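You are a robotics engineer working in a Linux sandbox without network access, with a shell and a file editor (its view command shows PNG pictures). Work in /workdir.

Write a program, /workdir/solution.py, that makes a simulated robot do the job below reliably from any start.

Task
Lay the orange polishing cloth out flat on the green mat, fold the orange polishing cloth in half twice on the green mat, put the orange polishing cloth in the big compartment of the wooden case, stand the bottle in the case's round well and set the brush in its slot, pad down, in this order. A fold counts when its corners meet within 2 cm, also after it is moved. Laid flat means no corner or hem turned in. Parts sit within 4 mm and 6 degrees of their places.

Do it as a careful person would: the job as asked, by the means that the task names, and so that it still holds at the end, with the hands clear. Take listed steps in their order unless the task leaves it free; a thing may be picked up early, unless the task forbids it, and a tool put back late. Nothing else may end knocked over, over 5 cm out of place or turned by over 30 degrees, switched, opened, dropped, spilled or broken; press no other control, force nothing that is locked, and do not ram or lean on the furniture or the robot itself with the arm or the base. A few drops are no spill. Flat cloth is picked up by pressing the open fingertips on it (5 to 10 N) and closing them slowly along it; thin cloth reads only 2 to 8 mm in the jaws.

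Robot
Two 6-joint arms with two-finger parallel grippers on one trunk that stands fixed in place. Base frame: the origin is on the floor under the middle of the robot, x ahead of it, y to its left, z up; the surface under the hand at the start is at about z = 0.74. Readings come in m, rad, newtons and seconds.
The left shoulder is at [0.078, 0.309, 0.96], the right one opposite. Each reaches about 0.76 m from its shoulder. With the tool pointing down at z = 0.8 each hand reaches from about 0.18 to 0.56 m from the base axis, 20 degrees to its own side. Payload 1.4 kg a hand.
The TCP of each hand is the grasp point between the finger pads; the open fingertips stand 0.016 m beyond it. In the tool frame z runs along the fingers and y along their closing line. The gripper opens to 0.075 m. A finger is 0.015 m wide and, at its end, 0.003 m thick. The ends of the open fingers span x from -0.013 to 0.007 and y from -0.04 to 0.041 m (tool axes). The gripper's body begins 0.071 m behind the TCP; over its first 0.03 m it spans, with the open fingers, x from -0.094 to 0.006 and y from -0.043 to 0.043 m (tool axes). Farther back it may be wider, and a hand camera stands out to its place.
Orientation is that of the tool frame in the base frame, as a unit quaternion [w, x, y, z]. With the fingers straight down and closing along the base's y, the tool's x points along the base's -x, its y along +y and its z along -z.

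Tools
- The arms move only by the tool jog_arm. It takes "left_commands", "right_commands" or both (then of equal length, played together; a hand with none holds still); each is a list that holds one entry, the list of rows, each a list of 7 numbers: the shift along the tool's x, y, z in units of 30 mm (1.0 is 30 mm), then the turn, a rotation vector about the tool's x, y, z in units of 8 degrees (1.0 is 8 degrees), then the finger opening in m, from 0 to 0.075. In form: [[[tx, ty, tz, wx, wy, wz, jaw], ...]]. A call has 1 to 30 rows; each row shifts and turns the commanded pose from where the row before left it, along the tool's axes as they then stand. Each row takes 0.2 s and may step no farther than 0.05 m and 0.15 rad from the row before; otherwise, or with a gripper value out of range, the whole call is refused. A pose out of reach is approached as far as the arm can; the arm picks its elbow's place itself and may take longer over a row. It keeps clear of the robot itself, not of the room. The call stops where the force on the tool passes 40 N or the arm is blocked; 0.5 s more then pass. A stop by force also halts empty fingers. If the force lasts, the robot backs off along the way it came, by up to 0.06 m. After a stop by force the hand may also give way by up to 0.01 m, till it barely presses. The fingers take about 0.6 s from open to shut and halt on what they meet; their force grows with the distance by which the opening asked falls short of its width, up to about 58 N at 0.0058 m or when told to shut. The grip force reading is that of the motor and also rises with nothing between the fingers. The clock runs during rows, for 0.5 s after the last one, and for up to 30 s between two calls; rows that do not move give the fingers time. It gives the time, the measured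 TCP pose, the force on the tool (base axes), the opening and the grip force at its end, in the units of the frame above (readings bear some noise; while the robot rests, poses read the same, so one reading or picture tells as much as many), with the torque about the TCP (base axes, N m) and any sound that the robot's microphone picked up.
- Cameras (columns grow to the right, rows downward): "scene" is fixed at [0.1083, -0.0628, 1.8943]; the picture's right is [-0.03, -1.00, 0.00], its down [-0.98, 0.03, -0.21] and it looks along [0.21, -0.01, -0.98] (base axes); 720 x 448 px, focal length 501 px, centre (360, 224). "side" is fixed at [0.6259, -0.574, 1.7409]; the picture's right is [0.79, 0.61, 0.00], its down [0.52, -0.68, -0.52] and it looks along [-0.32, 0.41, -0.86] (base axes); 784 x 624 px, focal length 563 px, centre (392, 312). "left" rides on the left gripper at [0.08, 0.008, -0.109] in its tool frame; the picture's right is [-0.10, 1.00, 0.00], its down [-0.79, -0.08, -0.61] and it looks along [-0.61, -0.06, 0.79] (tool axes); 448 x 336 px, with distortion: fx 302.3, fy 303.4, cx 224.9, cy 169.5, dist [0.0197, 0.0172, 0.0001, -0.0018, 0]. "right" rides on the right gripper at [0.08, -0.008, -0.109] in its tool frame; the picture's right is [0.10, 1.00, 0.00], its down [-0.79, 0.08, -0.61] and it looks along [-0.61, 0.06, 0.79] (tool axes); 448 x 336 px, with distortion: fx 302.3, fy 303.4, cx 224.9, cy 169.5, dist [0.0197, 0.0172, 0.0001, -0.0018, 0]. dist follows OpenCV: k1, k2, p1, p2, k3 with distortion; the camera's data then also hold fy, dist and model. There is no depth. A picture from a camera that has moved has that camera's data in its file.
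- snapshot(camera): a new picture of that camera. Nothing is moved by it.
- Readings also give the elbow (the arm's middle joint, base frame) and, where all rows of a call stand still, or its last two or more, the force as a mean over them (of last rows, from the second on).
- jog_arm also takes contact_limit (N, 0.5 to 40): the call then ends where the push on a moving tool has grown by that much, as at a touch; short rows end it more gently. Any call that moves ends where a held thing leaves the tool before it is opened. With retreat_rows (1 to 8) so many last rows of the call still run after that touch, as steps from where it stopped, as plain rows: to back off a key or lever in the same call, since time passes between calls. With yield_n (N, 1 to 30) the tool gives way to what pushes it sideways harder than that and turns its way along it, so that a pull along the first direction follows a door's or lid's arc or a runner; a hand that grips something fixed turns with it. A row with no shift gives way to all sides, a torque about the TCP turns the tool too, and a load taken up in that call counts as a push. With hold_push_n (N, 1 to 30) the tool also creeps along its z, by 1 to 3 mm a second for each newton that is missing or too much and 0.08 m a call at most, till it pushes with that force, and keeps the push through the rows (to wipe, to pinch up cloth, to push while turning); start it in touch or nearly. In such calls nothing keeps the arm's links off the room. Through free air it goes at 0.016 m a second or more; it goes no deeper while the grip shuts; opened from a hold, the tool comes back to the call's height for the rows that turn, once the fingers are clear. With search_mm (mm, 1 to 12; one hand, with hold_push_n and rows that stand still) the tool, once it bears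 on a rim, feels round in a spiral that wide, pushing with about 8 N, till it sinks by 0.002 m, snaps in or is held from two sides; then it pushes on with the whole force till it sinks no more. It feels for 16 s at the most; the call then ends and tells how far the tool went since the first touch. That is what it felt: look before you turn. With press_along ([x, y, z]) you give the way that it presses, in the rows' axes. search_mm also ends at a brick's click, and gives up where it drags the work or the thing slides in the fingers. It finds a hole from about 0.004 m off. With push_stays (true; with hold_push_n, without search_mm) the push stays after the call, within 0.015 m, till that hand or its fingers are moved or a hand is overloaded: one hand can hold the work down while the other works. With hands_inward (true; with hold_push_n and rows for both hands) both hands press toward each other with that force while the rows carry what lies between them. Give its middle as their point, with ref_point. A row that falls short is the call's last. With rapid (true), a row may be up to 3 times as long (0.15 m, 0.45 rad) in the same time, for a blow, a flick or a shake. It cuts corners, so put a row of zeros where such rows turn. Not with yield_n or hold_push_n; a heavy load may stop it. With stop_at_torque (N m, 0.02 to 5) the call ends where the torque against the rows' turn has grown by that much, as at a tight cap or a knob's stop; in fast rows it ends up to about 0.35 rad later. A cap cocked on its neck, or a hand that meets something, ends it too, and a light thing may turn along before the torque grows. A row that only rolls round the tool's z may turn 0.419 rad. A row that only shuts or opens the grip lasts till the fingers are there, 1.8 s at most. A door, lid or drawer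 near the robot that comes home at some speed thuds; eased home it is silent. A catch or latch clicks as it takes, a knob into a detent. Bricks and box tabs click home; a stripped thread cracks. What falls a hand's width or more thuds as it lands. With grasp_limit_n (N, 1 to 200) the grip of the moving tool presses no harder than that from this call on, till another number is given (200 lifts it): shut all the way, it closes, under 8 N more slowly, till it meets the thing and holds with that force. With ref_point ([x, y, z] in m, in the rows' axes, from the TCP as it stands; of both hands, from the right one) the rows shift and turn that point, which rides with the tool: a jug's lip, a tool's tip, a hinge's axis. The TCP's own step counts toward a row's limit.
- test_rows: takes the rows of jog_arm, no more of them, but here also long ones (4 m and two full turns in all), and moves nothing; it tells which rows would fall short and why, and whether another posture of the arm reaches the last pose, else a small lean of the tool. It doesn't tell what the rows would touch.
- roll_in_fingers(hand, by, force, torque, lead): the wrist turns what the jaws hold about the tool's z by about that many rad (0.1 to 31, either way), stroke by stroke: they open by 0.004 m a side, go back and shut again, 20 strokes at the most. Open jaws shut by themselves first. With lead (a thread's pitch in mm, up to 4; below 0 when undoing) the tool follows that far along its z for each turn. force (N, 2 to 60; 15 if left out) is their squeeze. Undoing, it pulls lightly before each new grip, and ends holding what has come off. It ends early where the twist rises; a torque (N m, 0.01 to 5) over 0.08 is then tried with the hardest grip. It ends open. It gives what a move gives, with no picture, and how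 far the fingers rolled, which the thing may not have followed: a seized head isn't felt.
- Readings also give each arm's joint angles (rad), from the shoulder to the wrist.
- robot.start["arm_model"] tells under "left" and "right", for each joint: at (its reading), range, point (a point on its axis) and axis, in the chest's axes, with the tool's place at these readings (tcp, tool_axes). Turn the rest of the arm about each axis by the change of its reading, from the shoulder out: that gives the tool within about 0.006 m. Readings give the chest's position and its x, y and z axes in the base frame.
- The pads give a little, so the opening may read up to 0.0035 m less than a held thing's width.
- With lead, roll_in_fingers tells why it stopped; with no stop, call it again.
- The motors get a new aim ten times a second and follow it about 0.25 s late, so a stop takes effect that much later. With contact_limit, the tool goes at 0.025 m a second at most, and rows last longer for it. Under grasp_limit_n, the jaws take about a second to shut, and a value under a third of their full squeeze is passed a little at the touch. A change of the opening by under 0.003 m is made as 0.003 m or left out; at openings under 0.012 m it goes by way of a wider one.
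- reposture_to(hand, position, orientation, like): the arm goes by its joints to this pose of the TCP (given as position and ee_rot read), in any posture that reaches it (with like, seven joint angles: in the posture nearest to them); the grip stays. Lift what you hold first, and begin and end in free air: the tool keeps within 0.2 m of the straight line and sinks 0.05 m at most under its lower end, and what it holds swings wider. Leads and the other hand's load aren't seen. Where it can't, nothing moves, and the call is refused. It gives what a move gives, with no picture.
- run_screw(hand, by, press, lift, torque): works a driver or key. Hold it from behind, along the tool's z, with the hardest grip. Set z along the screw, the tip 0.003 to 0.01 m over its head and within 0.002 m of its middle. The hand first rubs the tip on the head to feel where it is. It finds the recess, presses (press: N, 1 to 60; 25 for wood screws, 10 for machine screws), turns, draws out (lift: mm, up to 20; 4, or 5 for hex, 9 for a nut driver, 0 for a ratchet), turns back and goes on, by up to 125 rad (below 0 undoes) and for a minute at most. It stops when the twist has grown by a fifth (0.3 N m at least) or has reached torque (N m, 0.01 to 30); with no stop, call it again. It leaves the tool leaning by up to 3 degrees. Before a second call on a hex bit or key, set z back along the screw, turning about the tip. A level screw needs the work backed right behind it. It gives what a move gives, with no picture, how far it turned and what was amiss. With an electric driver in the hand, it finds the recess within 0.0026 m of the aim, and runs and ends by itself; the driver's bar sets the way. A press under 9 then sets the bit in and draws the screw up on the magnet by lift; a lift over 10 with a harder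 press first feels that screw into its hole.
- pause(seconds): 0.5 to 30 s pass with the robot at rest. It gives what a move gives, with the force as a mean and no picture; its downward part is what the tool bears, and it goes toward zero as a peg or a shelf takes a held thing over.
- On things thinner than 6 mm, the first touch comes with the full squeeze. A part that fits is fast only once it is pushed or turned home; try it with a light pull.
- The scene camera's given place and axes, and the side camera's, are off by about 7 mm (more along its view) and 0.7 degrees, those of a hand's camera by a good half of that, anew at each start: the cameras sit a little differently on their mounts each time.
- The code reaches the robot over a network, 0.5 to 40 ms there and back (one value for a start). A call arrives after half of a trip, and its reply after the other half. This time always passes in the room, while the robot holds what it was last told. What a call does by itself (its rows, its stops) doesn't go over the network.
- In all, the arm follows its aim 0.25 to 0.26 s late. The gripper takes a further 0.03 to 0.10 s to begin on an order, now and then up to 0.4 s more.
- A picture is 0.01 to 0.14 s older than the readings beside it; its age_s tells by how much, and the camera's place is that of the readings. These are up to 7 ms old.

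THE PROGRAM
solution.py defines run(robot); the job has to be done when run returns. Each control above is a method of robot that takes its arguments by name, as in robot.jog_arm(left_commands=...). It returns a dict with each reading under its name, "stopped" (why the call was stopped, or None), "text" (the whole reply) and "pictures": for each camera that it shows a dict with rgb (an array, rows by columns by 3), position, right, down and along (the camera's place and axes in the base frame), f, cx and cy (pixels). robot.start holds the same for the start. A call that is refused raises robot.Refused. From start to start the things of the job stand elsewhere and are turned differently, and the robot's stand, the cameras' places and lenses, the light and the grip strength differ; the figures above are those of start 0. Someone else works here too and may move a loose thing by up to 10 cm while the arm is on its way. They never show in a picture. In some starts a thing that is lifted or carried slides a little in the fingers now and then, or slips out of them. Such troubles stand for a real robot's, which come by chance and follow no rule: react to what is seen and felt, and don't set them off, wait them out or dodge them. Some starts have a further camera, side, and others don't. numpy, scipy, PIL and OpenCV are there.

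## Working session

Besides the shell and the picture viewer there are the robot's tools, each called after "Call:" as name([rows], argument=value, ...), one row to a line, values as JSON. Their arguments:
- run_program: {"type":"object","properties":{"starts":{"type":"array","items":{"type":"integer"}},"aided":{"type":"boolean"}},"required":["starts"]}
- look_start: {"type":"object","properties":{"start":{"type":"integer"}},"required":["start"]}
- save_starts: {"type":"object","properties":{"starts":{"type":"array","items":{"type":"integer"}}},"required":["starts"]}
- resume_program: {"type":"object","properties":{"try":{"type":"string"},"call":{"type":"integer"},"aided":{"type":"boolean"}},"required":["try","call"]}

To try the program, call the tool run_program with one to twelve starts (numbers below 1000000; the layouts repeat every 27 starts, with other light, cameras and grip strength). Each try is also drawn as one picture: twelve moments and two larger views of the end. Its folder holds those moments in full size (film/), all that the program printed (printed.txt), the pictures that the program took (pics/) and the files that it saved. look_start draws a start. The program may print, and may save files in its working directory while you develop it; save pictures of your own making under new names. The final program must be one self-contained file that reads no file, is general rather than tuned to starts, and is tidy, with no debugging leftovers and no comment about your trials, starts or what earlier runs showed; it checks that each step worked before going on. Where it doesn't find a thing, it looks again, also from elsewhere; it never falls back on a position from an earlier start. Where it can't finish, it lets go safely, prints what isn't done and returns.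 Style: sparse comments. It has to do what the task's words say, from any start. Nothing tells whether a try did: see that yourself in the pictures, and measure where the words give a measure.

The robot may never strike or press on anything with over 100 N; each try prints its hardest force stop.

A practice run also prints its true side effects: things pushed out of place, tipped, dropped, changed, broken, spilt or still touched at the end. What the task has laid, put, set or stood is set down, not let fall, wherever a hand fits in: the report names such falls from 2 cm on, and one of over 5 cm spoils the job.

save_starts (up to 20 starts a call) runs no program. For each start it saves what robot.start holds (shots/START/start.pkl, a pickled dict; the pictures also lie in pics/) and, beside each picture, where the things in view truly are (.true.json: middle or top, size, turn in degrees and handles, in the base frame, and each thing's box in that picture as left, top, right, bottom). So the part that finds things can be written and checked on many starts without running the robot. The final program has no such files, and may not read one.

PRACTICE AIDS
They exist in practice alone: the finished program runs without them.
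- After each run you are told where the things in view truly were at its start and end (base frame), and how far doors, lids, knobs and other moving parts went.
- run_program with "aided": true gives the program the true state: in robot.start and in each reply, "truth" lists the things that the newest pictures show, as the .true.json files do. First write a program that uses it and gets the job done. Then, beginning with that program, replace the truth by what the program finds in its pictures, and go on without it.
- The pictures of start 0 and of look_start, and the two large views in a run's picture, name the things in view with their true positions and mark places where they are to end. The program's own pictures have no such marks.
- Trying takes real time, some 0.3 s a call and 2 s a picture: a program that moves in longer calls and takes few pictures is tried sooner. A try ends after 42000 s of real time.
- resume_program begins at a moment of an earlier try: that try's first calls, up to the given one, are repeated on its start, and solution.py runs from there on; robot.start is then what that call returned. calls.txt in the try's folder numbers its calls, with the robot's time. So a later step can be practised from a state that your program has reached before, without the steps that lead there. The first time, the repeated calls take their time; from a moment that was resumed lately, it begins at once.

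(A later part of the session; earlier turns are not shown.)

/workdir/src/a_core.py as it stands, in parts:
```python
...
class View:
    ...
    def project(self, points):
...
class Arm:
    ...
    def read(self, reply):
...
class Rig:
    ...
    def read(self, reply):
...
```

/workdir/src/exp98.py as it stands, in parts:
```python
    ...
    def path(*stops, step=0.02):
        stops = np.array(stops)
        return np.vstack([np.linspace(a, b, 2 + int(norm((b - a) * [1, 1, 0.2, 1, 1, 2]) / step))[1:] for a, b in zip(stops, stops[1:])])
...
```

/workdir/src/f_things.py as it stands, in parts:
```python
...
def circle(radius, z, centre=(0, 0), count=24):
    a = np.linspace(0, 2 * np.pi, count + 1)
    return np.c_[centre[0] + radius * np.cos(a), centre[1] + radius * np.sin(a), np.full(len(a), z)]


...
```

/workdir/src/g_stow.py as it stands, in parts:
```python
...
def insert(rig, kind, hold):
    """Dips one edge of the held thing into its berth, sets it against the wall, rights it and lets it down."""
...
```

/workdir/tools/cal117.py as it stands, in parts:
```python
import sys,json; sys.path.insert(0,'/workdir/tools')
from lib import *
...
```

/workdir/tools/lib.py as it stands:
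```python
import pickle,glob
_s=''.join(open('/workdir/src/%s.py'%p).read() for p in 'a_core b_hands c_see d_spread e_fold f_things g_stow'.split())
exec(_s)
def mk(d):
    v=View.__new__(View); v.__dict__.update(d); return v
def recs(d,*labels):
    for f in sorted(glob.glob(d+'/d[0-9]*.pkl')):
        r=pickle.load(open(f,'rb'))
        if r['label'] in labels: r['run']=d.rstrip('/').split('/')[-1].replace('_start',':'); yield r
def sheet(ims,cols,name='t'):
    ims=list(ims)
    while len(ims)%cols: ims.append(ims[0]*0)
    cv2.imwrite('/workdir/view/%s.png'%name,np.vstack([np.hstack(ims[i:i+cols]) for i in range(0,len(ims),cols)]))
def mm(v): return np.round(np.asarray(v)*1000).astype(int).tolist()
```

Call:
run_program(starts=[108,109,110,113,114,116,117,122,124,128,129,131], aided=true)

```text
start 108: the program ran to its end; ended at 1020 s after 630 calls; force stops 0; side effects: none; picture: runs/261_start108/film.png
truly, at the start (base frame, m): orange polishing cloth middle [0.447, -0.444, 0.756], its own corners [[0.411, -0.342, 0.741], [0.452, -0.416, 0.741], [0.53, -0.51, 0.741], [0.487, -0.414, 0.741]], 26% lying open; green mat top [0.475, -0.155, 0.74], turned -90.0 degrees; big compartment of the wooden case top [0.435, 0.198, 0.75], turned -90.0 degrees; cleaner bottle middle [0.5, 0.435, 0.789], turned -43.0 degrees; record brush middle [0.399, 0.332, 0.76], turned -81.0 degrees; cleaning job tray middle [0.435, 0.21, 0.747], turned -90.0 degrees; wooden case middle [0.435, 0.168, 0.758], turned -90.0 degrees
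truly, at the end (base frame, m): orange polishing cloth middle [0.438, 0.198, 0.754], its own corners [[0.5, 0.148, 0.767], [0.487, 0.134, 0.751], [0.479, 0.134, 0.752], [0.499, 0.135, 0.759]], 28% lying open; green mat top [0.475, -0.155, 0.74], turned -90.0 degrees; big compartment of the wooden case top [0.432, 0.199, 0.75], turned -91.0 degrees; cleaner bottle middle [0.487, 0.083, 0.799], turned -87.0 degrees; record brush middle [0.403, 0.084, 0.765], turned -91.0 degrees; cleaning job tray middle [0.435, 0.21, 0.747], turned -90.0 degrees; wooden case middle [0.432, 0.169, 0.758], turned -91.0 degrees
truly, parts that move: channel one fader slides from 0 (shut) to 70 (open) mm: 0 at the start, 0 to 0 on the way, 0 at the end; channel two fader slides from 0 (shut) to 70 (open) mm: 8 at the start, 8 to 8 on the way, 8 at the end; channel three fader slides from 0 (shut) to 70 (open) mm: 4 at the start, 4 to 4 on the way, 4 at the end; channel four fader slides from 0 (shut) to 70 (open) mm: 0 at the start, 0 to 0 on the way, 0 at the end

start 109: the program ran to its end; ended at 1101 s after 650 calls; force stops 0; side effects: none; picture: runs/261_start109/film.png
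truly, at the start (base frame, m): orange polishing cloth middle [0.497, -0.466, 0.757], its own corners [[0.425, -0.378, 0.741], [0.483, -0.442, 0.741], [0.597, -0.46, 0.741], [0.466, -0.53, 0.741]], 27% lying open; green mat top [0.525, -0.155, 0.74], turned -90.0 degrees; big compartment of the wooden case top [0.485, 0.198, 0.75], turned -90.0 degrees; cleaner bottle middle [0.554, 0.421, 0.789], turned 162.0 degrees; record brush middle [0.449, 0.332, 0.76], turned -81.0 degrees; cleaning job tray middle [0.485, 0.21, 0.747], turned -90.0 degrees; wooden case middle [0.485, 0.168, 0.758], turned -90.0 degrees
truly, at the end (base frame, m): orange polishing cloth middle [0.445, -0.122, 0.742], its own corners [[0.371, -0.237, 0.741], [0.402, 0.013, 0.742], [0.403, 0.008, 0.743], [0.373, -0.238, 0.747]], 51% lying open; green mat top [0.525, -0.155, 0.74], turned -90.0 degrees; big compartment of the wooden case top [0.481, 0.197, 0.75], turned -91.0 degrees; cleaner bottle middle [0.536, 0.081, 0.799], turned 122.0 degrees; record brush middle [0.452, 0.081, 0.765], turned -91.0 degrees; cleaning job tray middle [0.485, 0.21, 0.747], turned -90.0 degrees; wooden case middle [0.481, 0.167, 0.758], turned -91.0 degrees
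truly, parts that move: channel one fader slides from 0 (shut) to 70 (open) mm: 0 at the start, 0 to 0 on the way, 0 at the end; channel two fader slides from 0 (shut) to 70 (open) mm: 8 at the start, 8 to 8 on the way, 8 at the end; channel three fader slides from 0 (shut) to 70 (open) mm: 4 at the start, 4 to 4 on the way, 4 at the end; channel four fader slides from 0 (shut) to 70 (open) mm: 0 at the start, 0 to 0 on the way, 0 at the end; channel five fader slides from 0 (shut) to 70 (open) mm: 8 at the start, 8 to 8 on the way, 8 at the end

start 110: the program ran to its end; ended at 1025 s after 611 calls; force stops 0; side effects: none; picture: runs/261_start110/film.png
truly, at the start (base frame, m): orange polishing cloth middle [0.508, -0.236, 0.757], its own corners [[0.471, -0.147, 0.741], [0.516, -0.216, 0.741], [0.597, -0.288, 0.741], [0.5, -0.174, 0.776]], 23% lying open; green mat top [0.525, -0.005, 0.74], turned -90.0 degrees; big compartment of the wooden case top [0.485, 0.348, 0.75], turned -90.0 degrees; cleaner bottle middle [0.54, 0.547, 0.789], turned 124.0 degrees; record brush middle [0.449, 0.482, 0.76], turned -81.0 degrees; cleaning job tray middle [0.485, 0.36, 0.747], turned -90.0 degrees; wooden case middle [0.485, 0.318, 0.758], turned -90.0 degrees
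truly, at the end (base frame, m): orange polishing cloth middle [0.495, 0.362, 0.755], its own corners [[0.547, 0.294, 0.754], [0.557, 0.317, 0.751], [0.56, 0.322, 0.752], [0.548, 0.289, 0.751]], 27% lying open; green mat top [0.525, -0.005, 0.74], turned -90.0 degrees; big compartment of the wooden case top [0.483, 0.346, 0.75], turned -91.0 degrees; cleaner bottle middle [0.537, 0.231, 0.799], turned 90.0 degrees; record brush middle [0.454, 0.231, 0.765], turned -91.0 degrees; cleaning job tray middle [0.485, 0.36, 0.747], turned -90.0 degrees; wooden case middle [0.482, 0.316, 0.758], turned -91.0 degrees; channel one fader middle [0.485, -0.648, 0.789], slid to 0.0 (shut 0.0, open 0.07); channel two fader middle [0.481, -0.678, 0.789], slid to 0.008 (shut 0.0, open 0.07); channel three fader middle [0.466, -0.705, 0.789], slid to 0.004 (shut 0.0, open 0.07); channel four fader middle [0.451, -0.731, 0.789], slid to 0.0 (shut 0.0, open 0.07); channel five fader middle [0.447, -0.762, 0.789], slid to 0.008 (shut 0.0, open 0.07); channel six fader middle [0.432, -0.788, 0.789], slid to 0.004 (shut 0.0, open 0.07)
truly, parts that move: channel one fader slides from 0 (shut) to 70 (open) mm: 0 at the start, 0 to 0 on the way, 0 at the end; channel two fader slides from 0 (shut) to 70 (open) mm: 8 at the start, 8 to 8 on the way, 8 at the end; channel three fader slides from 0 (shut) to 70 (open) mm: 4 at the start, 4 to 4 on the way, 4 at the end; channel four fader slides from 0 (shut) to 70 (open) mm: 0 at the start, 0 to 0 on the way, 0 at the end; channel five fader slides from 0 (shut) to 70 (open) mm: 8 at the start, 8 to 8 on the way, 8 at the end; channel six fader slides from 0 (shut) to 70 (open) mm: 4 at the start, 4 to 4 on the way, 4 at the end

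start 113: the program ran to its end; ended at 1194 s after 722 calls; force stops 0; side effects: care bottle is still touched; picture: runs/261_start113/film.png
truly, at the start (base frame, m): orange polishing cloth middle [0.467, -0.252, 0.757], its own corners [[0.46, -0.149, 0.741], [0.478, -0.227, 0.741], [0.525, -0.346, 0.741], [0.504, -0.221, 0.75]], 23% lying open; green mat top [0.475, 0.045, 0.74], turned -90.0 degrees; big compartment of the wooden case top [0.435, 0.398, 0.75], turned -90.0 degrees; cleaner bottle middle [0.495, 0.646, 0.789], turned -20.0 degrees; record brush middle [0.399, 0.532, 0.76], turned -81.0 degrees; cleaning job tray middle [0.435, 0.41, 0.747], turned -90.0 degrees; wooden case middle [0.435, 0.368, 0.758], turned -90.0 degrees
truly, at the end (base frame, m): orange polishing cloth middle [0.449, 0.398, 0.754], its own corners [[0.507, 0.336, 0.763], [0.511, 0.374, 0.77], [0.511, 0.337, 0.751], [0.511, 0.343, 0.763]], 26% lying open; green mat top [0.475, 0.045, 0.74], turned -90.0 degrees; big compartment of the wooden case top [0.435, 0.398, 0.75], turned -90.0 degrees; cleaner bottle middle [0.486, 0.285, 0.834], turned -62.0 degrees; record brush middle [0.399, 0.532, 0.76], turned -81.0 degrees; wooden case middle [0.435, 0.368, 0.758], turned -90.0 degrees; cleaning job tray middle [0.435, 0.41, 0.747], turned -90.0 degrees; channel one fader middle [0.435, -0.597, 0.789], slid to 0.0 (shut 0.0, open 0.07); channel two fader middle [0.431, -0.628, 0.789], slid to 0.008 (shut 0.0, open 0.07); channel three fader middle [0.416, -0.655, 0.789], slid to 0.004 (shut 0.0, open 0.07); channel four fader middle [0.401, -0.681, 0.789], slid to 0.0 (shut 0.0, open 0.07); channel five fader middle [0.397, -0.712, 0.789],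 slid to 0.008 (shut 0.0, open 0.07); channel six fader middle [0.382, -0.738, 0.789], slid to 0.004 (shut 0.0, open 0.07); effect fader middle [0.367, -0.764, 0.789], slid to 0.0 (shut 0.0, open 0.07); mixer effect mute button middle [0.385, -0.79, 0.787], slid to -0.0 (shut 0.0, open 0.002); mixer effect right button middle [0.396, -0.794, 0.788], slid to -0.0 (shut 0.0, open 0.002)
truly, parts that move: channel one fader slides from 0 (shut) to 70 (open) mm: 0 at the start, 0 to 0 on the way, 0 at the end; channel two fader slides from 0 (shut) to 70 (open) mm: 8 at the start, 8 to 8 on the way, 8 at the end; channel three fader slides from 0 (shut) to 70 (open) mm: 4 at the start, 4 to 4 on the way, 4 at the end; channel four fader slides from 0 (shut) to 70 (open) mm: 0 at the start, 0 to 0 on the way, 0 at the end; channel five fader slides from 0 (shut) to 70 (open) mm: 8 at the start, 8 to 8 on the way, 8 at the end; channel six fader slides from 0 (shut) to 70 (open) mm: 4 at the start, 4 to 4 on the way, 4 at the end; effect fader slides from 0 (shut) to 70 (open) mm: 0 at the start, 0 to 0 on the way, 0 at the end; group fader slides from 0 (shut) to 70 (open) mm: 0 at the start, 0 to 0 on the way, 0 at the end

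start 114: the program ran to its end; ended at 1023 s after 600 calls; force stops 1, the hardest at 40 N; side effects: none; picture: runs/261_start114/film.png
truly, at the start (base frame, m): orange polishing cloth middle [0.467, -0.399, 0.757], its own corners [[0.415, -0.306, 0.741], [0.476, -0.368, 0.741], [0.572, -0.44, 0.741], [0.403, -0.442, 0.741]], 30% lying open; green mat top [0.475, -0.105, 0.74], turned -90.0 degrees; big compartment of the wooden case top [0.435, 0.248, 0.75], turned -90.0 degrees; cleaner bottle middle [0.499, 0.487, 0.789], turned 25.0 degrees; record brush middle [0.399, 0.382, 0.76], turned -81.0 degrees; cleaning job tray middle [0.435, 0.26, 0.747], turned -90.0 degrees; wooden case middle [0.435, 0.218, 0.758], turned -90.0 degrees
truly, at the end (base frame, m): orange polishing cloth middle [0.475, -0.091, 0.746], its own corners [[0.477, 0.043, 0.743], [0.508, -0.182, 0.765], [0.465, -0.231, 0.741], [0.507, 0.014, 0.741]], 34% lying open; green mat top [0.475, -0.105, 0.74], turned -90.0 degrees; big compartment of the wooden case top [0.435, 0.248, 0.75], turned -90.0 degrees; cleaner bottle middle [0.515, 0.446, 0.789], turned 31.0 degrees; record brush middle [0.399, 0.382, 0.76], turned -81.0 degrees; cleaning job tray middle [0.435, 0.259, 0.747], turned -90.0 degrees; wooden case middle [0.435, 0.218, 0.758], turned -90.0 degrees; channel one fader middle [0.434, -0.747, 0.789], slid to 0.0 (shut 0.0, open 0.07); channel two fader middle [0.431, -0.778, 0.789], slid to 0.008 (shut 0.0, open 0.07)
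truly, parts that move: channel one fader slides from 0 (shut) to 70 (open) mm: 0 at the start, 0 to 0 on the way, 0 at the end; channel two fader slides from 0 (shut) to 70 (open) mm: 8 at the start, 8 to 8 on the way, 8 at the end; channel three fader slides from 0 (shut) to 70 (open) mm: 4 at the start, 4 to 4 on the way, 4 at the end; channel four fader slides from 0 (shut) to 70 (open) mm: 0 at the start, 0 to 0 on the way, 0 at the end; rack amplifier power switch turns from -13 (shut) to 13 (open) degrees: -13 at the start, -13 to -13 on the way, -13 at the end

start 116: the program ran to its end; ended at 1208 s after 765 calls; force stops 0; side effects: none; picture: runs/261_start116/film.png
truly, at the start (base frame, m): orange polishing cloth middle [0.462, -0.385, 0.754], its own corners [[0.44, -0.281, 0.741], [0.469, -0.356, 0.741], [0.56, -0.476, 0.741], [0.374, -0.395, 0.741]], 35% lying open; green mat top [0.425, -0.055, 0.74], turned -90.0 degrees; big compartment of the wooden case top [0.385, 0.298, 0.75], turned -90.0 degrees; cleaner bottle middle [0.453, 0.543, 0.789], turned -13.0 degrees; record brush middle [0.349, 0.432, 0.76], turned -81.0 degrees; cleaning job tray middle [0.385, 0.31, 0.747], turned -90.0 degrees; wooden case middle [0.385, 0.268, 0.758], turned -90.0 degrees
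truly, at the end (base frame, m): orange polishing cloth middle [0.392, 0.296, 0.753], its own corners [[0.45, 0.236, 0.753], [0.453, 0.234, 0.752], [0.45, 0.237, 0.751], [0.452, 0.238, 0.75]], 27% lying open; green mat top [0.425, -0.055, 0.74], turned -90.0 degrees; big compartment of the wooden case top [0.381, 0.301, 0.75], turned -91.0 degrees; cleaner bottle middle [0.434, 0.186, 0.799], turned -60.0 degrees; record brush middle [0.349, 0.432, 0.76], turned -81.0 degrees; wooden case middle [0.38, 0.271, 0.758], turned -91.0 degrees; cleaning job tray middle [0.385, 0.31, 0.747], turned -90.0 degrees; channel one fader middle [0.384, -0.697, 0.789], slid to 0.0 (shut 0.0, open 0.07); channel two fader middle [0.381, -0.728, 0.789], slid to 0.008 (shut 0.0, open 0.07); channel three fader middle [0.366, -0.755, 0.789], slid to 0.004 (shut 0.0, open 0.07); channel four fader middle [0.351, -0.781, 0.789], slid to 0.0 (shut 0.0, open 0.07); channel five fader middle [0.347, -0.812, 0.789], slid to 0.008 (shut 0.0, open 0.07)
truly, parts that move: channel one fader slides from 0 (shut) to 70 (open) mm: 0 at the start, 0 to 0 on the way, 0 at the end; channel two fader slides from 0 (shut) to 70 (open) mm: 8 at the start, 8 to 8 on the way, 8 at the end; channel three fader slides from 0 (shut) to 70 (open) mm: 4 at the start, 4 to 4 on the way, 4 at the end; channel four fader slides from 0 (shut) to 70 (open) mm: 0 at the start, 0 to 0 on the way, 0 at the end; channel five fader slides from 0 (shut) to 70 (open) mm: 8 at the start, 8 to 8 on the way, 8 at the end; channel six fader slides from 0 (shut) to 70 (open) mm: 4 at the start, 4 to 4 on the way, 4 at the end

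start 117: the program ran to its end; ended at 988 s after 606 calls; force stops 1, the hardest at 40 N; side effects: none; picture: runs/261_start117/film.png
truly, at the start (base frame, m): orange polishing cloth middle [0.479, -0.374, 0.756], its own corners [[0.497, -0.263, 0.741], [0.505, -0.345, 0.741], [0.541, -0.465, 0.741], [0.406, -0.353, 0.741]], 30% lying open; green mat top [0.525, -0.105, 0.74], turned -90.0 degrees; big compartment of the wooden case top [0.485, 0.248, 0.75], turned -90.0 degrees; cleaner bottle middle [0.486, 0.496, 0.789], turned -94.0 degrees; record brush middle [0.449, 0.382, 0.76], turned -81.0 degrees; cleaning job tray middle [0.485, 0.26, 0.747], turned -90.0 degrees; wooden case middle [0.485, 0.218, 0.758], turned -90.0 degrees
truly, at the end (base frame, m): orange polishing cloth middle [0.484, 0.238, 0.754], its own corners [[0.544, 0.182, 0.753], [0.535, 0.18, 0.766], [0.537, 0.17, 0.758], [0.544, 0.181, 0.753]], 27% lying open; green mat top [0.525, -0.105, 0.74], turned -90.0 degrees; big compartment of the wooden case top [0.481, 0.247, 0.75], turned -91.0 degrees; cleaner bottle middle [0.535, 0.132, 0.799], turned -137.0 degrees; record brush middle [0.452, 0.132, 0.765], turned -90.0 degrees; cleaning job tray middle [0.485, 0.26, 0.747], turned -90.0 degrees; wooden case middle [0.48, 0.217, 0.758], turned -91.0 degrees
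truly, parts that move: channel one fader slides from 0 (shut) to 70 (open) mm: 0 at the start, 0 to 0 on the way, 0 at the end; channel two fader slides from 0 (shut) to 70 (open) mm: 8 at the start, 8 to 8 on the way, 8 at the end; channel three fader slides from 0 (shut) to 70 (open) mm: 4 at the start, 4 to 4 on the way, 4 at the end

start 122: the program ran to its end; ended at 1145 s after 685 calls; force stops 0; side effects: none; picture: runs/261_start122/film.png
truly, at the start (base frame, m): orange polishing cloth middle [0.465, -0.309, 0.757], its own corners [[0.476, -0.193, 0.741], [0.47, -0.289, 0.741], [0.515, -0.383, 0.744], [0.474, -0.254, 0.773]], 24% lying open; green mat top [0.525, -0.055, 0.74], turned -90.0 degrees; big compartment of the wooden case top [0.485, 0.298, 0.75], turned -90.0 degrees; cleaner bottle middle [0.523, 0.543, 0.789], turned -73.0 degrees; record brush middle [0.449, 0.432, 0.76], turned -81.0 degrees; cleaning job tray middle [0.485, 0.31, 0.747], turned -90.0 degrees; wooden case middle [0.485, 0.268, 0.758], turned -90.0 degrees
truly, at the end (base frame, m): orange polishing cloth middle [0.484, -0.067, 0.744], its own corners [[0.423, -0.127, 0.748], [0.42, -0.127, 0.747], [0.428, -0.122, 0.744], [0.429, -0.125, 0.741]], 26% lying open; green mat top [0.525, -0.055, 0.74], turned -90.0 degrees; big compartment of the wooden case top [0.481, 0.297, 0.75], turned -91.0 degrees; cleaner bottle middle [0.536, 0.181, 0.799], turned -114.0 degrees; record brush middle [0.453, 0.182, 0.765], turned -91.0 degrees; cleaning job tray middle [0.485, 0.31, 0.747], turned -90.0 degrees; wooden case middle [0.481, 0.267, 0.758], turned -91.0 degrees; channel one fader middle [0.484, -0.698, 0.789], slid to 0.0 (shut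 0.0, open 0.07); channel two fader middle [0.481, -0.728, 0.789], slid to 0.008 (shut 0.0, open 0.07); channel three fader middle [0.466, -0.755, 0.789], slid to 0.004 (shut 0.0, open 0.07); channel four fader middle [0.451, -0.781, 0.789], slid to 0.0 (shut 0.0, open 0.07)
truly, parts that move: channel one fader slides from 0 (shut) to 70 (open) mm: 0 at the start, 0 to 0 on the way, 0 at the end; channel two fader slides from 0 (shut) to 70 (open) mm: 8 at the start, 8 to 8 on the way, 8 at the end; channel three fader slides from 0 (shut) to 70 (open) mm: 4 at the start, 4 to 4 on the way, 4 at the end; channel four fader slides from 0 (shut) to 70 (open) mm: 0 at the start, 0 to 0 on the way, 0 at the end; channel six fader slides from 0 (shut) to 70 (open) mm: 4 at the start, 4 to 4 on the way, 4 at the end; effect fader slides from 0 (shut) to 70 (open) mm: 0 at the start, 0 to 0 on the way, 0 at the end; group fader slides from 0 (shut) to 70 (open) mm: 0 at the start, 0 to 0 on the way, 0 at the end

start 124: the program ran to its end; ended at 1040 s after 648 calls; force stops 0; side effects: none; picture: runs/261_start124/film.png
truly, at the start (base frame, m): orange polishing cloth middle [0.426, -0.453, 0.755], its own corners [[0.398, -0.351, 0.741], [0.427, -0.417, 0.741], [0.521, -0.516, 0.741], [0.377, -0.472, 0.741]], 26% lying open; green mat top [0.425, -0.105, 0.74], turned -90.0 degrees; big compartment of the wooden case top [0.385, 0.248, 0.75], turned -90.0 degrees; cleaner bottle middle [0.449, 0.489, 0.789], turned -152.0 degrees; record brush middle [0.349, 0.382, 0.76], turned -81.0 degrees; cleaning job tray middle [0.385, 0.26, 0.747], turned -90.0 degrees; wooden case middle [0.385, 0.218, 0.758], turned -90.0 degrees
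truly, at the end (base frame, m): orange polishing cloth middle [0.385, -0.102, 0.744], its own corners [[0.444, -0.157, 0.746], [0.447, -0.153, 0.746], [0.444, -0.168, 0.747], [0.447, -0.153, 0.752]], 27% lying open; green mat top [0.425, -0.105, 0.74], turned -90.0 degrees; big compartment of the wooden case top [0.382, 0.247, 0.75], turned -91.0 degrees; cleaner bottle middle [0.435, 0.132, 0.799], turned 160.0 degrees; record brush middle [0.353, 0.132, 0.765], turned -91.0 degrees; cleaning job tray middle [0.385, 0.26, 0.747], turned -90.0 degrees; wooden case middle [0.382, 0.217, 0.758], turned -91.0 degrees; channel one fader middle [0.384, -0.747, 0.789], slid to 0.0 (shut 0.0, open 0.07); channel two fader middle [0.381, -0.778, 0.789], slid to 0.008 (shut 0.0, open 0.07); channel three fader middle [0.366, -0.805, 0.789], slid to 0.004 (shut 0.0, open 0.07)
truly, parts that move: channel one fader slides from 0 (shut) to 70 (open) mm: 0 at the start, 0 to 0 on the way, 0 at the end; channel two fader slides from 0 (shut) to 70 (open) mm: 8 at the start, 8 to 8 on the way, 8 at the end; channel three fader slides from 0 (shut) to 70 (open) mm: 4 at the start, 4 to 4 on the way, 4 at the end; channel four fader slides from 0 (shut) to 70 (open) mm: 0 at the start, 0 to 0 on the way, 0 at the end; channel five fader slides from 0 (shut) to 70 (open) mm: 8 at the start, 8 to 8 on the way, 8 at the end; channel six fader slides from 0 (shut) to 70 (open) mm: 4 at the start, 4 to 4 on the way, 4 at the end; effect fader slides from 0 (shut) to 70 (open) mm: 0 at the start, 0 to 0 on the way, 0 at the end

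start 128: the program ran to its end; ended at 1000 s after 608 calls; force stops 0; side effects: none; picture: runs/261_start128/film.png
truly, at the start (base frame, m): orange polishing cloth middle [0.439, -0.395, 0.749], its own corners [[0.407, -0.28, 0.741], [0.433, -0.361, 0.741], [0.535, -0.442, 0.739], [0.401, -0.453, 0.716]], 21% lying open; green mat top [0.425, -0.005, 0.74], turned -90.0 degrees; big compartment of the wooden case top [0.385, 0.348, 0.75], turned -90.0 degrees; cleaner bottle middle [0.468, 0.571, 0.789], turned 158.0 degrees; record brush middle [0.349, 0.482, 0.76], turned -81.0 degrees; cleaning job tray middle [0.385, 0.36, 0.747], turned -90.0 degrees; wooden case middle [0.385, 0.318, 0.758], turned -90.0 degrees
truly, at the end (base frame, m): orange polishing cloth middle [0.403, 0.002, 0.743], its own corners [[0.38, -0.12, 0.741], [0.356, -0.105, 0.741], [0.338, 0.125, 0.743], [0.338, 0.125, 0.742]], 49% lying open; green mat top [0.425, -0.005, 0.74], turned -90.0 degrees; big compartment of the wooden case top [0.382, 0.347, 0.75], turned -91.0 degrees; cleaner bottle middle [0.435, 0.23, 0.799], turned 115.0 degrees; record brush middle [0.352, 0.231, 0.765], turned -91.0 degrees; cleaning job tray middle [0.385, 0.36, 0.747], turned -90.0 degrees; wooden case middle [0.381, 0.317, 0.758], turned -91.0 degrees; channel one fader middle [0.385, -0.647, 0.789], slid to 0.0 (shut 0.0, open 0.07); channel two fader middle [0.381, -0.678, 0.789], slid to 0.008 (shut 0.0, open 0.07); channel three fader middle [0.366, -0.705, 0.789], slid to 0.004 (shut 0.0, open 0.07); channel four fader middle [0.351, -0.731, 0.789], slid to 0.0 (shut 0.0, open 0.07); channel five fader middle [0.347, -0.762, 0.789], slid to 0.008 (shut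 0.0, open 0.07); channel six fader middle [0.332, -0.788, 0.789], slid to 0.004 (shut 0.0, open 0.07); effect fader middle [0.317, -0.814, 0.789], slid to 0.0 (shut 0.0, open 0.07)
truly, parts that move: channel one fader slides from 0 (shut) to 70 (open) mm: 0 at the start, 0 to 0 on the way, 0 at the end; channel two fader slides from 0 (shut) to 70 (open) mm: 8 at the start, 8 to 8 on the way, 8 at the end; channel three fader slides from 0 (shut) to 70 (open) mm: 4 at the start, 4 to 4 on the way, 4 at the end; channel four fader slides from 0 (shut) to 70 (open) mm: 0 at the start, 0 to 0 on the way, 0 at the end; channel five fader slides from 0 (shut) to 70 (open) mm: 8 at the start, 8 to 8 on the way, 8 at the end; channel six fader slides from 0 (shut) to 70 (open) mm: 4 at the start, 4 to 4 on the way, 4 at the end; effect fader slides from 0 (shut) to 70 (open) mm: 0 at the start, 0 to 0 on the way, 0 at the end

start 129: the program ran to its end; ended at 855 s after 491 calls; force stops 0; side effects: none; picture: runs/261_start129/film.png
truly, at the start (base frame, m): orange polishing cloth middle [0.498, -0.327, 0.757], its own corners [[0.483, -0.223, 0.741], [0.485, -0.309, 0.741], [0.556, -0.415, 0.741], [0.536, -0.292, 0.741]], 26% lying open; green mat top [0.575, -0.055, 0.74], turned -90.0 degrees; big compartment of the wooden case top [0.535, 0.298, 0.75], turned -90.0 degrees; cleaner bottle middle [0.585, 0.518, 0.789], turned -89.0 degrees; record brush middle [0.499, 0.432, 0.76], turned -81.0 degrees; cleaning job tray middle [0.535, 0.31, 0.747], turned -90.0 degrees; wooden case middle [0.535, 0.268, 0.758], turned -90.0 degrees
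truly, at the end (base frame, m): orange polishing cloth middle [0.535, -0.054, 0.744], its own corners [[0.58, -0.107, 0.741], [0.595, -0.102, 0.741], [0.592, -0.132, 0.747], [0.598, -0.107, 0.754]], 29% lying open; green mat top [0.575, -0.055, 0.74], turned -90.0 degrees; big compartment of the wooden case top [0.532, 0.298, 0.75], turned -91.0 degrees; cleaner bottle middle [0.586, 0.183, 0.799], turned -116.0 degrees; record brush middle [0.502, 0.183, 0.765], turned -91.0 degrees; cleaning job tray middle [0.535, 0.31, 0.747], turned -90.0 degrees; wooden case middle [0.531, 0.268, 0.758], turned -91.0 degrees; channel one fader middle [0.534, -0.698, 0.789], slid to 0.0 (shut 0.0, open 0.07); channel two fader middle [0.531, -0.728, 0.789], slid to 0.008 (shut 0.0, open 0.07)
truly, parts that move: channel one fader slides from 0 (shut) to 70 (open) mm: 0 at the start, 0 to 0 on the way, 0 at the end; channel two fader slides from 0 (shut) to 70 (open) mm: 8 at the start, 8 to 8 on the way, 8 at the end; channel three fader slides from 0 (shut) to 70 (open) mm: 4 at the start, 4 to 4 on the way, 4 at the end; channel four fader slides from 0 (shut) to 70 (open) mm: 0 at the start, 0 to 0 on the way, 0 at the end

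start 131: the program ran to its end; ended at 945 s after 561 calls; force stops 0; side effects: none; picture: runs/261_start131/film.png
truly, at the start (base frame, m): orange polishing cloth middle [0.549, -0.384, 0.758], its own corners [[0.539, -0.275, 0.741], [0.559, -0.36, 0.741], [0.628, -0.461, 0.741], [0.475, -0.386, 0.741]], 28% lying open; green mat top [0.525, -0.105, 0.74], turned -90.0 degrees; big compartment of the wooden case top [0.485, 0.248, 0.75], turned -90.0 degrees; cleaner bottle middle [0.525, 0.476, 0.789], turned 106.0 degrees; record brush middle [0.449, 0.382, 0.76], turned -81.0 degrees; cleaning job tray middle [0.485, 0.26, 0.747], turned -90.0 degrees; wooden case middle [0.485, 0.218, 0.758], turned -90.0 degrees
truly, at the end (base frame, m): orange polishing cloth middle [0.539, -0.057, 0.745], its own corners [[0.419, -0.175, 0.741], [0.586, -0.183, 0.742], [0.567, 0.04, 0.763], [0.454, 0.076, 0.753]], 73% lying open; green mat top [0.525, -0.105, 0.74], turned -90.0 degrees; big compartment of the wooden case top [0.482, 0.248, 0.75], turned -91.0 degrees; cleaner bottle middle [0.536, 0.132, 0.799], turned 65.0 degrees; record brush middle [0.454, 0.133, 0.765], turned -91.0 degrees; cleaning job tray middle [0.485, 0.26, 0.747], turned -90.0 degrees; wooden case middle [0.481, 0.218, 0.758], turned -91.0 degrees; channel one fader middle [0.484, -0.748, 0.789], slid to 0.0 (shut 0.0, open 0.07)
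truly, parts that move: channel one fader slides from 0 (shut) to 70 (open) mm: 0 at the start, 0 to 0 on the way, 0 at the end; channel two fader slides from 0 (shut) to 70 (open) mm: 8 at the start, 8 to 8 on the way, 8 at the end; channel three fader slides from 0 (shut) to 70 (open) mm: 4 at the start, 4 to 4 on the way, 4 at the end; channel four fader slides from 0 (shut) to 70 (open) mm: 0 at the start, 0 to 0 on the way, 0 at the end; channel five fader slides from 0 (shut) to 70 (open) mm: 8 at the start, 8 to 8 on the way, 8 at the end; channel six fader slides from 0 (shut) to 70 (open) mm: 4 at the start, 4 to 4 on the way, 4 at the end
```

```bash
cd /workdir && cat > tools/f5.sh <<'E'
for d in /workdir/runs/$1; do echo "== ${d##*/}"; grep -hE "flat|free1|  end |clamp|\] up|laid2|free2|square [0-9]+/|bay [0-9]+/[0-9]+ [0-9]|PACKED|again|setback|FAILED|EXC|END|SLIP" $d/log.txt | grep -v "bottle err\|brush  err" | sed -E 's/ open .*//; s/ b \[.*//; s/^ +//; s/ +/ /g; s/setback fold_twice the right hand did not get under both layers/MISS/; s/option /o/; s/the corners do not meet/NM/; s/setback //; s/the (cloth|pinch) //' | tr '\n' '|'; echo; done
E
sh tools/f5.sh '260_*'
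```

```text
== 260_*
grep: /workdir/runs/260_*/log.txt: No such file or directory
```

```bash
cd /workdir && sh tools/f5.sh '261_*'; grep -h "stopped" runs/261_*/log.txt | grep -v "left the tool" | cut -c1-260
```

```text
== 261_start108
[143 212s] flat|[160] free1 255/255 [[-1,3,8],[-7,-249,2],[-7,-252,0]]|end 44 0 o11 0.10|clamp w 20|[181] up w 20 0.00 [[-33,-12,7],[-33,9,20]]|[184] laid2 23/29 [[1,5,5],[-4,-3,29],[-11,-15,15]]|[186] free2 19/19 [[1,5,4],[-5,12,5],[-13,-5,6]]|square 19/19 16 [137, 134]|square 19/19 15 [140, 139]|square 18/19 14 [140, 141]|bay 37/37 14 [151, 141] [81, 72]|[247 377s] PACKED True 37/37|[448 733s] flat|[465] free1 252/252 [[1,4,4],[3,-248,11],[0,-248,0]]|end 52 0 o11 0.10|clamp w 16|MISS|end 40 -3 o11 0.10|clamp w 26|[504] up w 28 0.00 [[-14,-26,-9],[-23,-26,12]]|[507] laid2 41/49 [[-3,-2,4],[-6,-28,33],[2,-41,26]]|[509] free2 14/26 [[-4,-2,5],[-13,5,17],[-10,-8,23]]|square 14/26 14 [140, 141]|square 14/26 17 [138, 140]|square 15/26 14 [145, 137]|bay 25/29 13 [150, 132] [76, 67]|[570 929s] PACKED True 25/29|END True|
== 261_start109
[135 216s] flat|fold_once was out of reach|[161] free1 256/256 [[-9,7,0],[-9,-248,3],[-5,-249,0]]|end 44 0 o17 -0.01|fold_twice was out of reach|end 52 0 o17 0.01|fold_twice was out of reach|end 40 -3 o17 0.01|fold_twice was out of reach|end 48 4 o17 0.01|fold_twice was out of reach|end 44 0 o17 0.01|fold_twice was out of reach|end 52 0 o17 0.01|fold_twice was out of reach|end 40 -3 o17 0.01|fold_twice was out of reach|again the hands did not get hold of the cloth|[457 794s] flat|fold_once was out of reach|fold_once was out of reach|[492] free1 257/257 [[1,-5,0],[-3,-257,9],[-3,-256,-1]]|end 48 4 o17 0.05|clamp w 16|MISS|end 44 0 o17 0.05|clamp w 18|[531] up w 18 1.00 [[-39,-97,-94],[-40,0,11]]|MISS|end 52 0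 o17 0.04|fold_twice was out of reach|end 40 -3 o17 0.04|fold_twice was out of reach|end 48 4 o17 0.04|fold_twice was out of reach|end 44 0 o17 0.04|fold_twice was out of reach|end 52 0 o17 0.04|fold_twice was out of reach|again the hands did not get hold of the cloth|END True|
== 261_start110
[194 329s] flat|[211] free1 255/255 [[4,-8,1],[5,-255,7],[4,-252,1]]|end 44 0 o0 0.10|clamp w 18|[232] up w 20 0.00 [[-29,0,11],[-33,2,13]]|[235] laid2 34/52 [[2,-5,1],[6,-27,32],[19,-27,40]]|[237] free2 21/21 [[2,-5,1],[10,14,0],[3,0,8]]|square 21/21 9 [131, 136]|square 20/20 12 [141, 130]|square 20/20 11 [140, 136]|bay 14/15 8 [141, 137] [80, 84]|again does not lie folded in the case|[441 746s] flat|[458] free1 253/253 [[3,2,2],[11,-248,8],[12,-251,2]]|end 52 0 o0 0.10|clamp w 22|[479] up w 22 0.00 [[-30,-13,13],[-32,5,15]]|[482] laid2 43/46 [[2,2,2],[14,-23,35],[10,-41,17]]|[484] free2 34/34 [[2,2,0],[15,30,0],[15,24,6]]|square 34/34 11 [138, 140]|square 34/34 9 [143, 137]|square 35/35 8 [136, 142]|bay 35/35 9 [147, 137] [86, 80]|again does not lie folded in the case|END True|
== 261_start113
[238 388s] flat|[255] free1 258/258 [[-5,8,0],[4,-248,0],[9,-250,0]]|end 44 0 o0 0.10|clamp w 16|MISS|end 52 0 o0 0.10|clamp w 22|[294] up w 22 0.00 [[-30,-7,14],[-38,-9,17]]|[297] laid2 44/58 [[-3,7,1],[2,-37,39],[3,-30,31]]|[299] free2 38/39 [[-3,7,0],[8,37,9],[10,23,10]]|square 38/39 18 [148, 135]|square 38/38 14 [144, 132]|square 38/39 13 [130, 145]|bay 11/15 5 [135, 135] [75, 68]|[360 590s] PACKED True 11/15|[453 759s] flat|[470] free1 255/255 [[6,-10,18],[8,-255,6],[4,-252,0]]|end 40 -3 o0 0.10|clamp w 19|[491] up w 19 0.00 [[9,-30,-20],[-32,-1,9]]|[494] laid2 69/72 [[6,-11,18],[1,-35,30],[32,-61,21]]|[496] free2 43/48 [[1,-5,11],[2,9,9],[22,-29,32]]|square 43/48 16 [131, 135]|square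 34/40 18 [137, 132]|square 30/36 13 [137, 137]|bay 38/42 8 [140, 144] [85, 74]|again does not lie folded in the case|EXC <run_path>.Failed: dev limit [('main', 2444), ('stow', 2273), ('move', 562), ('send', 535)]|
== 261_start114
Trying again: a move was cut short|[250 445s] flat|[267] free1 251/251 [[-2,0,1],[-1,-251,4],[0,-251,3]]|end 44 0 o0 0.10|clamp w 16|MISS|end 52 0 o0 0.10|clamp w 18|[306] up w 16 1.00 [[-22,-100,-87],[-32,-2,11]]|MISS|end 40 -3 o0 0.10|clamp w 18|[329] up w 18 0.00 [[-4,-24,1],[-30,-8,9]]|[332] laid2 51/58 [[-3,0,1],[-2,-4,14],[23,-44,28]]|[334] free2 14/15 [[-3,0,1],[-4,-1,2],[7,-9,7]]|square 14/15 17 [128, 131]|square 14/14 14 [129, 130]|square 12/13 19 [128, 135]|again NM|FAILED dev limit|EXC <run_path>.Failed: the bottle would not go into its place []|
== 261_start116
[146 222s] flat|[163] free1 256/256 [[0,-3,1],[0,-256,0],[-2,-252,0]]|end 44 0 o0 0.10|clamp w 17|MISS|end 52 0 o0 0.10|clamp w 17|MISS|end 40 -3 o0 0.10|clamp w 15|MISS|end 48 4 o0 0.10|clamp w 15|MISS|end 44 0 o0 0.10|clamp w 17|MISS|end 52 0 o0 0.10|clamp w 17|MISS|end 40 -3 o0 0.10|clamp w 19|[292] up w 19 0.67 [[7,-92,-77],[-4,-12,12]]|MISS|again the hands did not get hold of the cloth|[457 752s] flat|[474] free1 255/255 [[4,3,1],[2,-248,4],[5,-252,0]]|end 48 4 o0 0.10|clamp w 17|MISS|end 44 0 o0 0.10|clamp w 20|[513] up w 20 0.00 [[-31,1,20],[-35,4,16]]|[516] laid2 16/41 [[3,3,1],[3,-11,32],[7,-13,38]]|[518] free2 13/13 [[3,3,0],[3,13,1],[3,10,4]]|square 13/13 8 [134, 131]|square 12/12 15 [133, 134]|square 12/12 12 [132, 137]|bay 4/5 5 [135, 132] [75, 68]|[579 942s] PACKED True 4/5|EXC <run_path>.Failed: dev limit [('main', 2444), ('stow', 2256), ('locate', 2088), ('inspect', 2059)]|
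== 261_start117
[178 271s] flat|[195] free1 253/253 [[2,-2,0],[-4,-251,1],[-3,-253,-7]]|end 44 0 o5 0.10|clamp w 26|[216] up w 25 0.00 [[-21,-24,-5],[-35,0,16]]|[219] laid2 33/40 [[2,-2,0],[13,4,29],[8,-29,26]]|[221] free2 24/24 [[3,-1,1],[7,23,0],[9,11,17]]|square 24/24 14 [135, 134]|square 24/24 17 [138, 132]|square 24/24 16 [136, 136]|bay 18/22 8 [139, 138] [76, 72]|[282 446s] PACKED True 18/22|[403 667s] flat|[420] free1 254/254 [[-2,-5,-2],[-6,-254,-7],[-7,-249,-7]]|end 52 0 o5 0.10|clamp w 16|MISS|end 40 -3 o5 0.10|clamp w 0|MISS|end 48 4 o5 0.10|clamp w 25|[477] up w 25 0.00 [[-15,-22,4],[-32,-3,29]]|[480] laid2 49/50 [[-2,-4,0],[3,-13,43],[7,-48,8]]|[482] free2 33/33 [[-2,-4,0],[7,28,3],[4,14,12]]|square 33/33 15 [139, 134]|square 33/33 15 [141, 131]|square 32/32 14 [140, 133]|bay 14/16 8 [143, 137] [75, 77]|[543 893s] PACKED True 14/16|END True|
== 261_start122
[225 381s] flat|[242] free1 252/252 [[-1,-1,0],[3,-251,6],[3,-252,2]]|end 44 0 o2 0.10|clamp w 22|[263] up w 22 0.00 [[-16,-16,9],[-35,1,15]]|[266] laid2 57/58 [[-1,0,1],[5,-38,41],[8,-56,14]]|[268] free2 58/66 [[-1,0,1],[7,-8,48],[-5,-58,6]]|square 58/59 10 [112, 133]|square 62/63 10 [113, 130]|square 63/64 10 [137, 113]|bay 28/28 8 [145, 138] [80, 73]|[329 556s] PACKED True 28/28|[485 830s] flat|fold_once missed the middle|fold_once missed the middle|fold_once missed the middle|fold_once missed the middle|[578] free1 252/252 [[4,1,5],[9,-247,-3],[9,-251,-4]]|end 52 0 o2 0.10|clamp w 21|[599] up w 21 0.00 [[-30,-17,15],[-34,2,13]]|[602] laid2 26/41 [[4,1,6],[-2,-16,30],[0,-25,33]]|[604] free2 10/12 [[4,2,4],[-2,10,6],[-1,7,7]]|square 10/12 6 [136, 129]|square 9/11 10 [135, 132]|FAILED dev limit|END True|
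== 261_start124
wipe a move was cut short|wipe a move was cut short|[180 287s] flat|[197] free1 257/257 [[0,6,5],[-4,-247,8],[-4,-251,5]]|end 44 0 o0 0.10|clamp w 17|MISS|end 52 0 o0 0.10|clamp w 22|[236] up w 22 0.00 [[-5,-3,9],[-26,16,21]]|[239] laid2 39/46 [[1,5,5],[9,13,32],[35,-13,26]]|[241] free2 31/32 [[1,5,1],[1,27,0],[26,17,11]]|square 31/32 21 [138, 133]|square 29/31 18 [131, 137]|square 27/28 18 [137, 136]|again NM|wipe a move was cut short|[511 823s] flat|[528] free1 247/247 [[4,-13,9],[1,-247,3],[1,-247,-9]]|end 40 -3 o0 0.10|clamp w 20|[549] up w 21 0.00 [[-31,-8,7],[-33,3,14]]|[552] laid2 12/20 [[0,-6,7],[3,1,20],[-1,-10,16]]|[554] free2 16/16 [[-3,-4,1],[0,12,2],[-3,-3,8]]|square 16/16 18 [132, 132]|square 15/16 18 [136, 130]|square 15/16 20 [134, 137]|again NM|END True|
== 261_start128
[128 201s] flat|[145] free1 254/254 [[1,0,1],[4,-246,-3],[2,-254,-4]]|end 44 0 o0 0.10|clamp w 19|[166] up w 19 0.00 [[-29,-13,16],[-30,-11,9]]|[169] laid2 32/46 [[2,0,1],[1,-30,28],[1,-32,33]]|[171] free2 3/18 [[2,-1,1],[1,2,16],[1,1,18]]|square 3/18 14 [131, 135]|square 51/51 26 [158, 132]|square 40/40 21 [133, 158]|again NM|[492 817s] flat|[509] free1 255/255 [[1,0,1],[7,-247,1],[6,-255,-1]]|end 52 0 o0 0.10|clamp w 15|MISS|end 40 -3 o0 0.10|clamp w 13|MISS|again lies askew|END True|
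== 261_start129
[331 610s] flat|fold_once was out of reach|[357] free1 257/258 [[-16,-7,2],[-16,-257,9],[-18,-251,8]]|end 44 0 o10 0.10|clamp w 19|[378] up w 22 0.00 [[-12,-25,-5],[-32,-9,-5]]|[381] laid2 56/57 [[-16,-5,3],[-21,-40,15],[-1,-56,10]]|[383] free2 31/32 [[-16,-5,0],[-12,26,7],[-17,0,14]]|square 31/32 17 [150, 136]|square 31/32 14 [154, 134]|square 30/31 16 [134, 150]|again NM|END True|
== 261_start131
[191 312s] flat|[208] free1 258/258 [[9,-15,10],[-2,-258,-1],[-3,-253,-2]]|end 44 0 o5 0.10|clamp w 17|MISS|end 52 0 o5 0.10|clamp w 7|MISS|end 40 -3 o5 0.10|clamp w 17|MISS|end 48 4 o5 0.10|clamp w 24|[283] up w 24 0.00 [[12,-40,-26],[-37,-20,17]]|[286] laid2 85/86 [[-2,-23,7],[-8,-36,33],[44,-73,12]]|[288] free2 94/94 [[-3,-21,7],[-12,4,11],[48,-69,15]]|square 94/94 18 [136, 137]|square 92/92 15 [135, 139]|square 94/95 16 [140, 136]|bay 95/95 8 [152, 141] [79, 77]|[349 563s] PACKED True 95/95|FAILED dev limit|END True|
   ! stopped 236 row 3 (right hand): the force on the tool passed its limit at 40 N (the reading ['drag_corners', 'stroke', 'send'] [0.1, -0.4, 0.3] [2.2, -0.2, 0.5] [0.3459, 0.0249, 0.7646] [0.5742, -0.1802, 0.7569]
   ! stopped 324 row 4 (left hand): the force on the tool passed its limit at 40 N (the readings ['pinch', 'bear', 'send'] [-1.5, 0.8, 0.0] [0.4, 0.8, 1.4] [0.5081, -0.0402, 0.7528] [0.5763, -0.1788, 0.7796]
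   ! stopped 355 row 16 (left hand): the arm was blocked; the commanded pose is now the measured ['carry', 'move', 'send'] [-0.7, -0.2, 2.2] [0.4, -1.0, -1.1] [0.3309, -0.1615, 0.8678] [0.394, -0.1348, 0.9647]
```

```bash
cd /workdir && cat > tools/f6.py <<'E'
import sys; sys.path.insert(0,'/workdir/tools')
from lib import *
# f6.py runglob lo hi : per flip: entry, up, laid2, free2, sq, bay, cropped round the true corners
rows=[]
def crop(r,half=0.05,S=230):
    v=mk(r['views'][0]); c=r['own']; 
    if r['label']=='e': c=c[np.argsort(c[:,1])[:2]]
    m=c.mean(0); uv=v.project(m[None])[0]; k=S/2/(half*v.K[0,0]/((m-v.pos)@v.R[:,2]))
    M=np.array([[k,0,S/2-k*uv[0]],[0,k,S*0.4-k*uv[1]]]); im=cv2.warpAffine(v.rgb[...,::-1].copy(),M,(S,S),flags=cv2.INTER_CUBIC)
    for p in v.project(r['own'])@M[:,:2].T+M[:,2]: cv2.circle(im,(int(p[0]),int(p[1])),2,(255,0,0),-1)
    cv2.putText(im,'%s %d'%(r['run'],r['n']),(3,12),0,0.4,(255,255,255),1); return im
for d in sorted(glob.glob('/workdir/runs/'+sys.argv[1])):
    R=list(recs(d,'e','f','sq','bay'))
    for n in map(int,re.findall(r'\[(\d+)\] laid2',open(d+'/log.txt').read())):
        i=[r['n'] for r in R].index(n)
        rows.append(np.hstack([crop(R[j]) for j in (i-2,i-1,i,i+1)]))
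sheet(rows[int(sys.argv[2]):int(sys.argv[3])],2)
E
python3 tools/f6.py '261_*' 0 18
```

```text
(no output)
```

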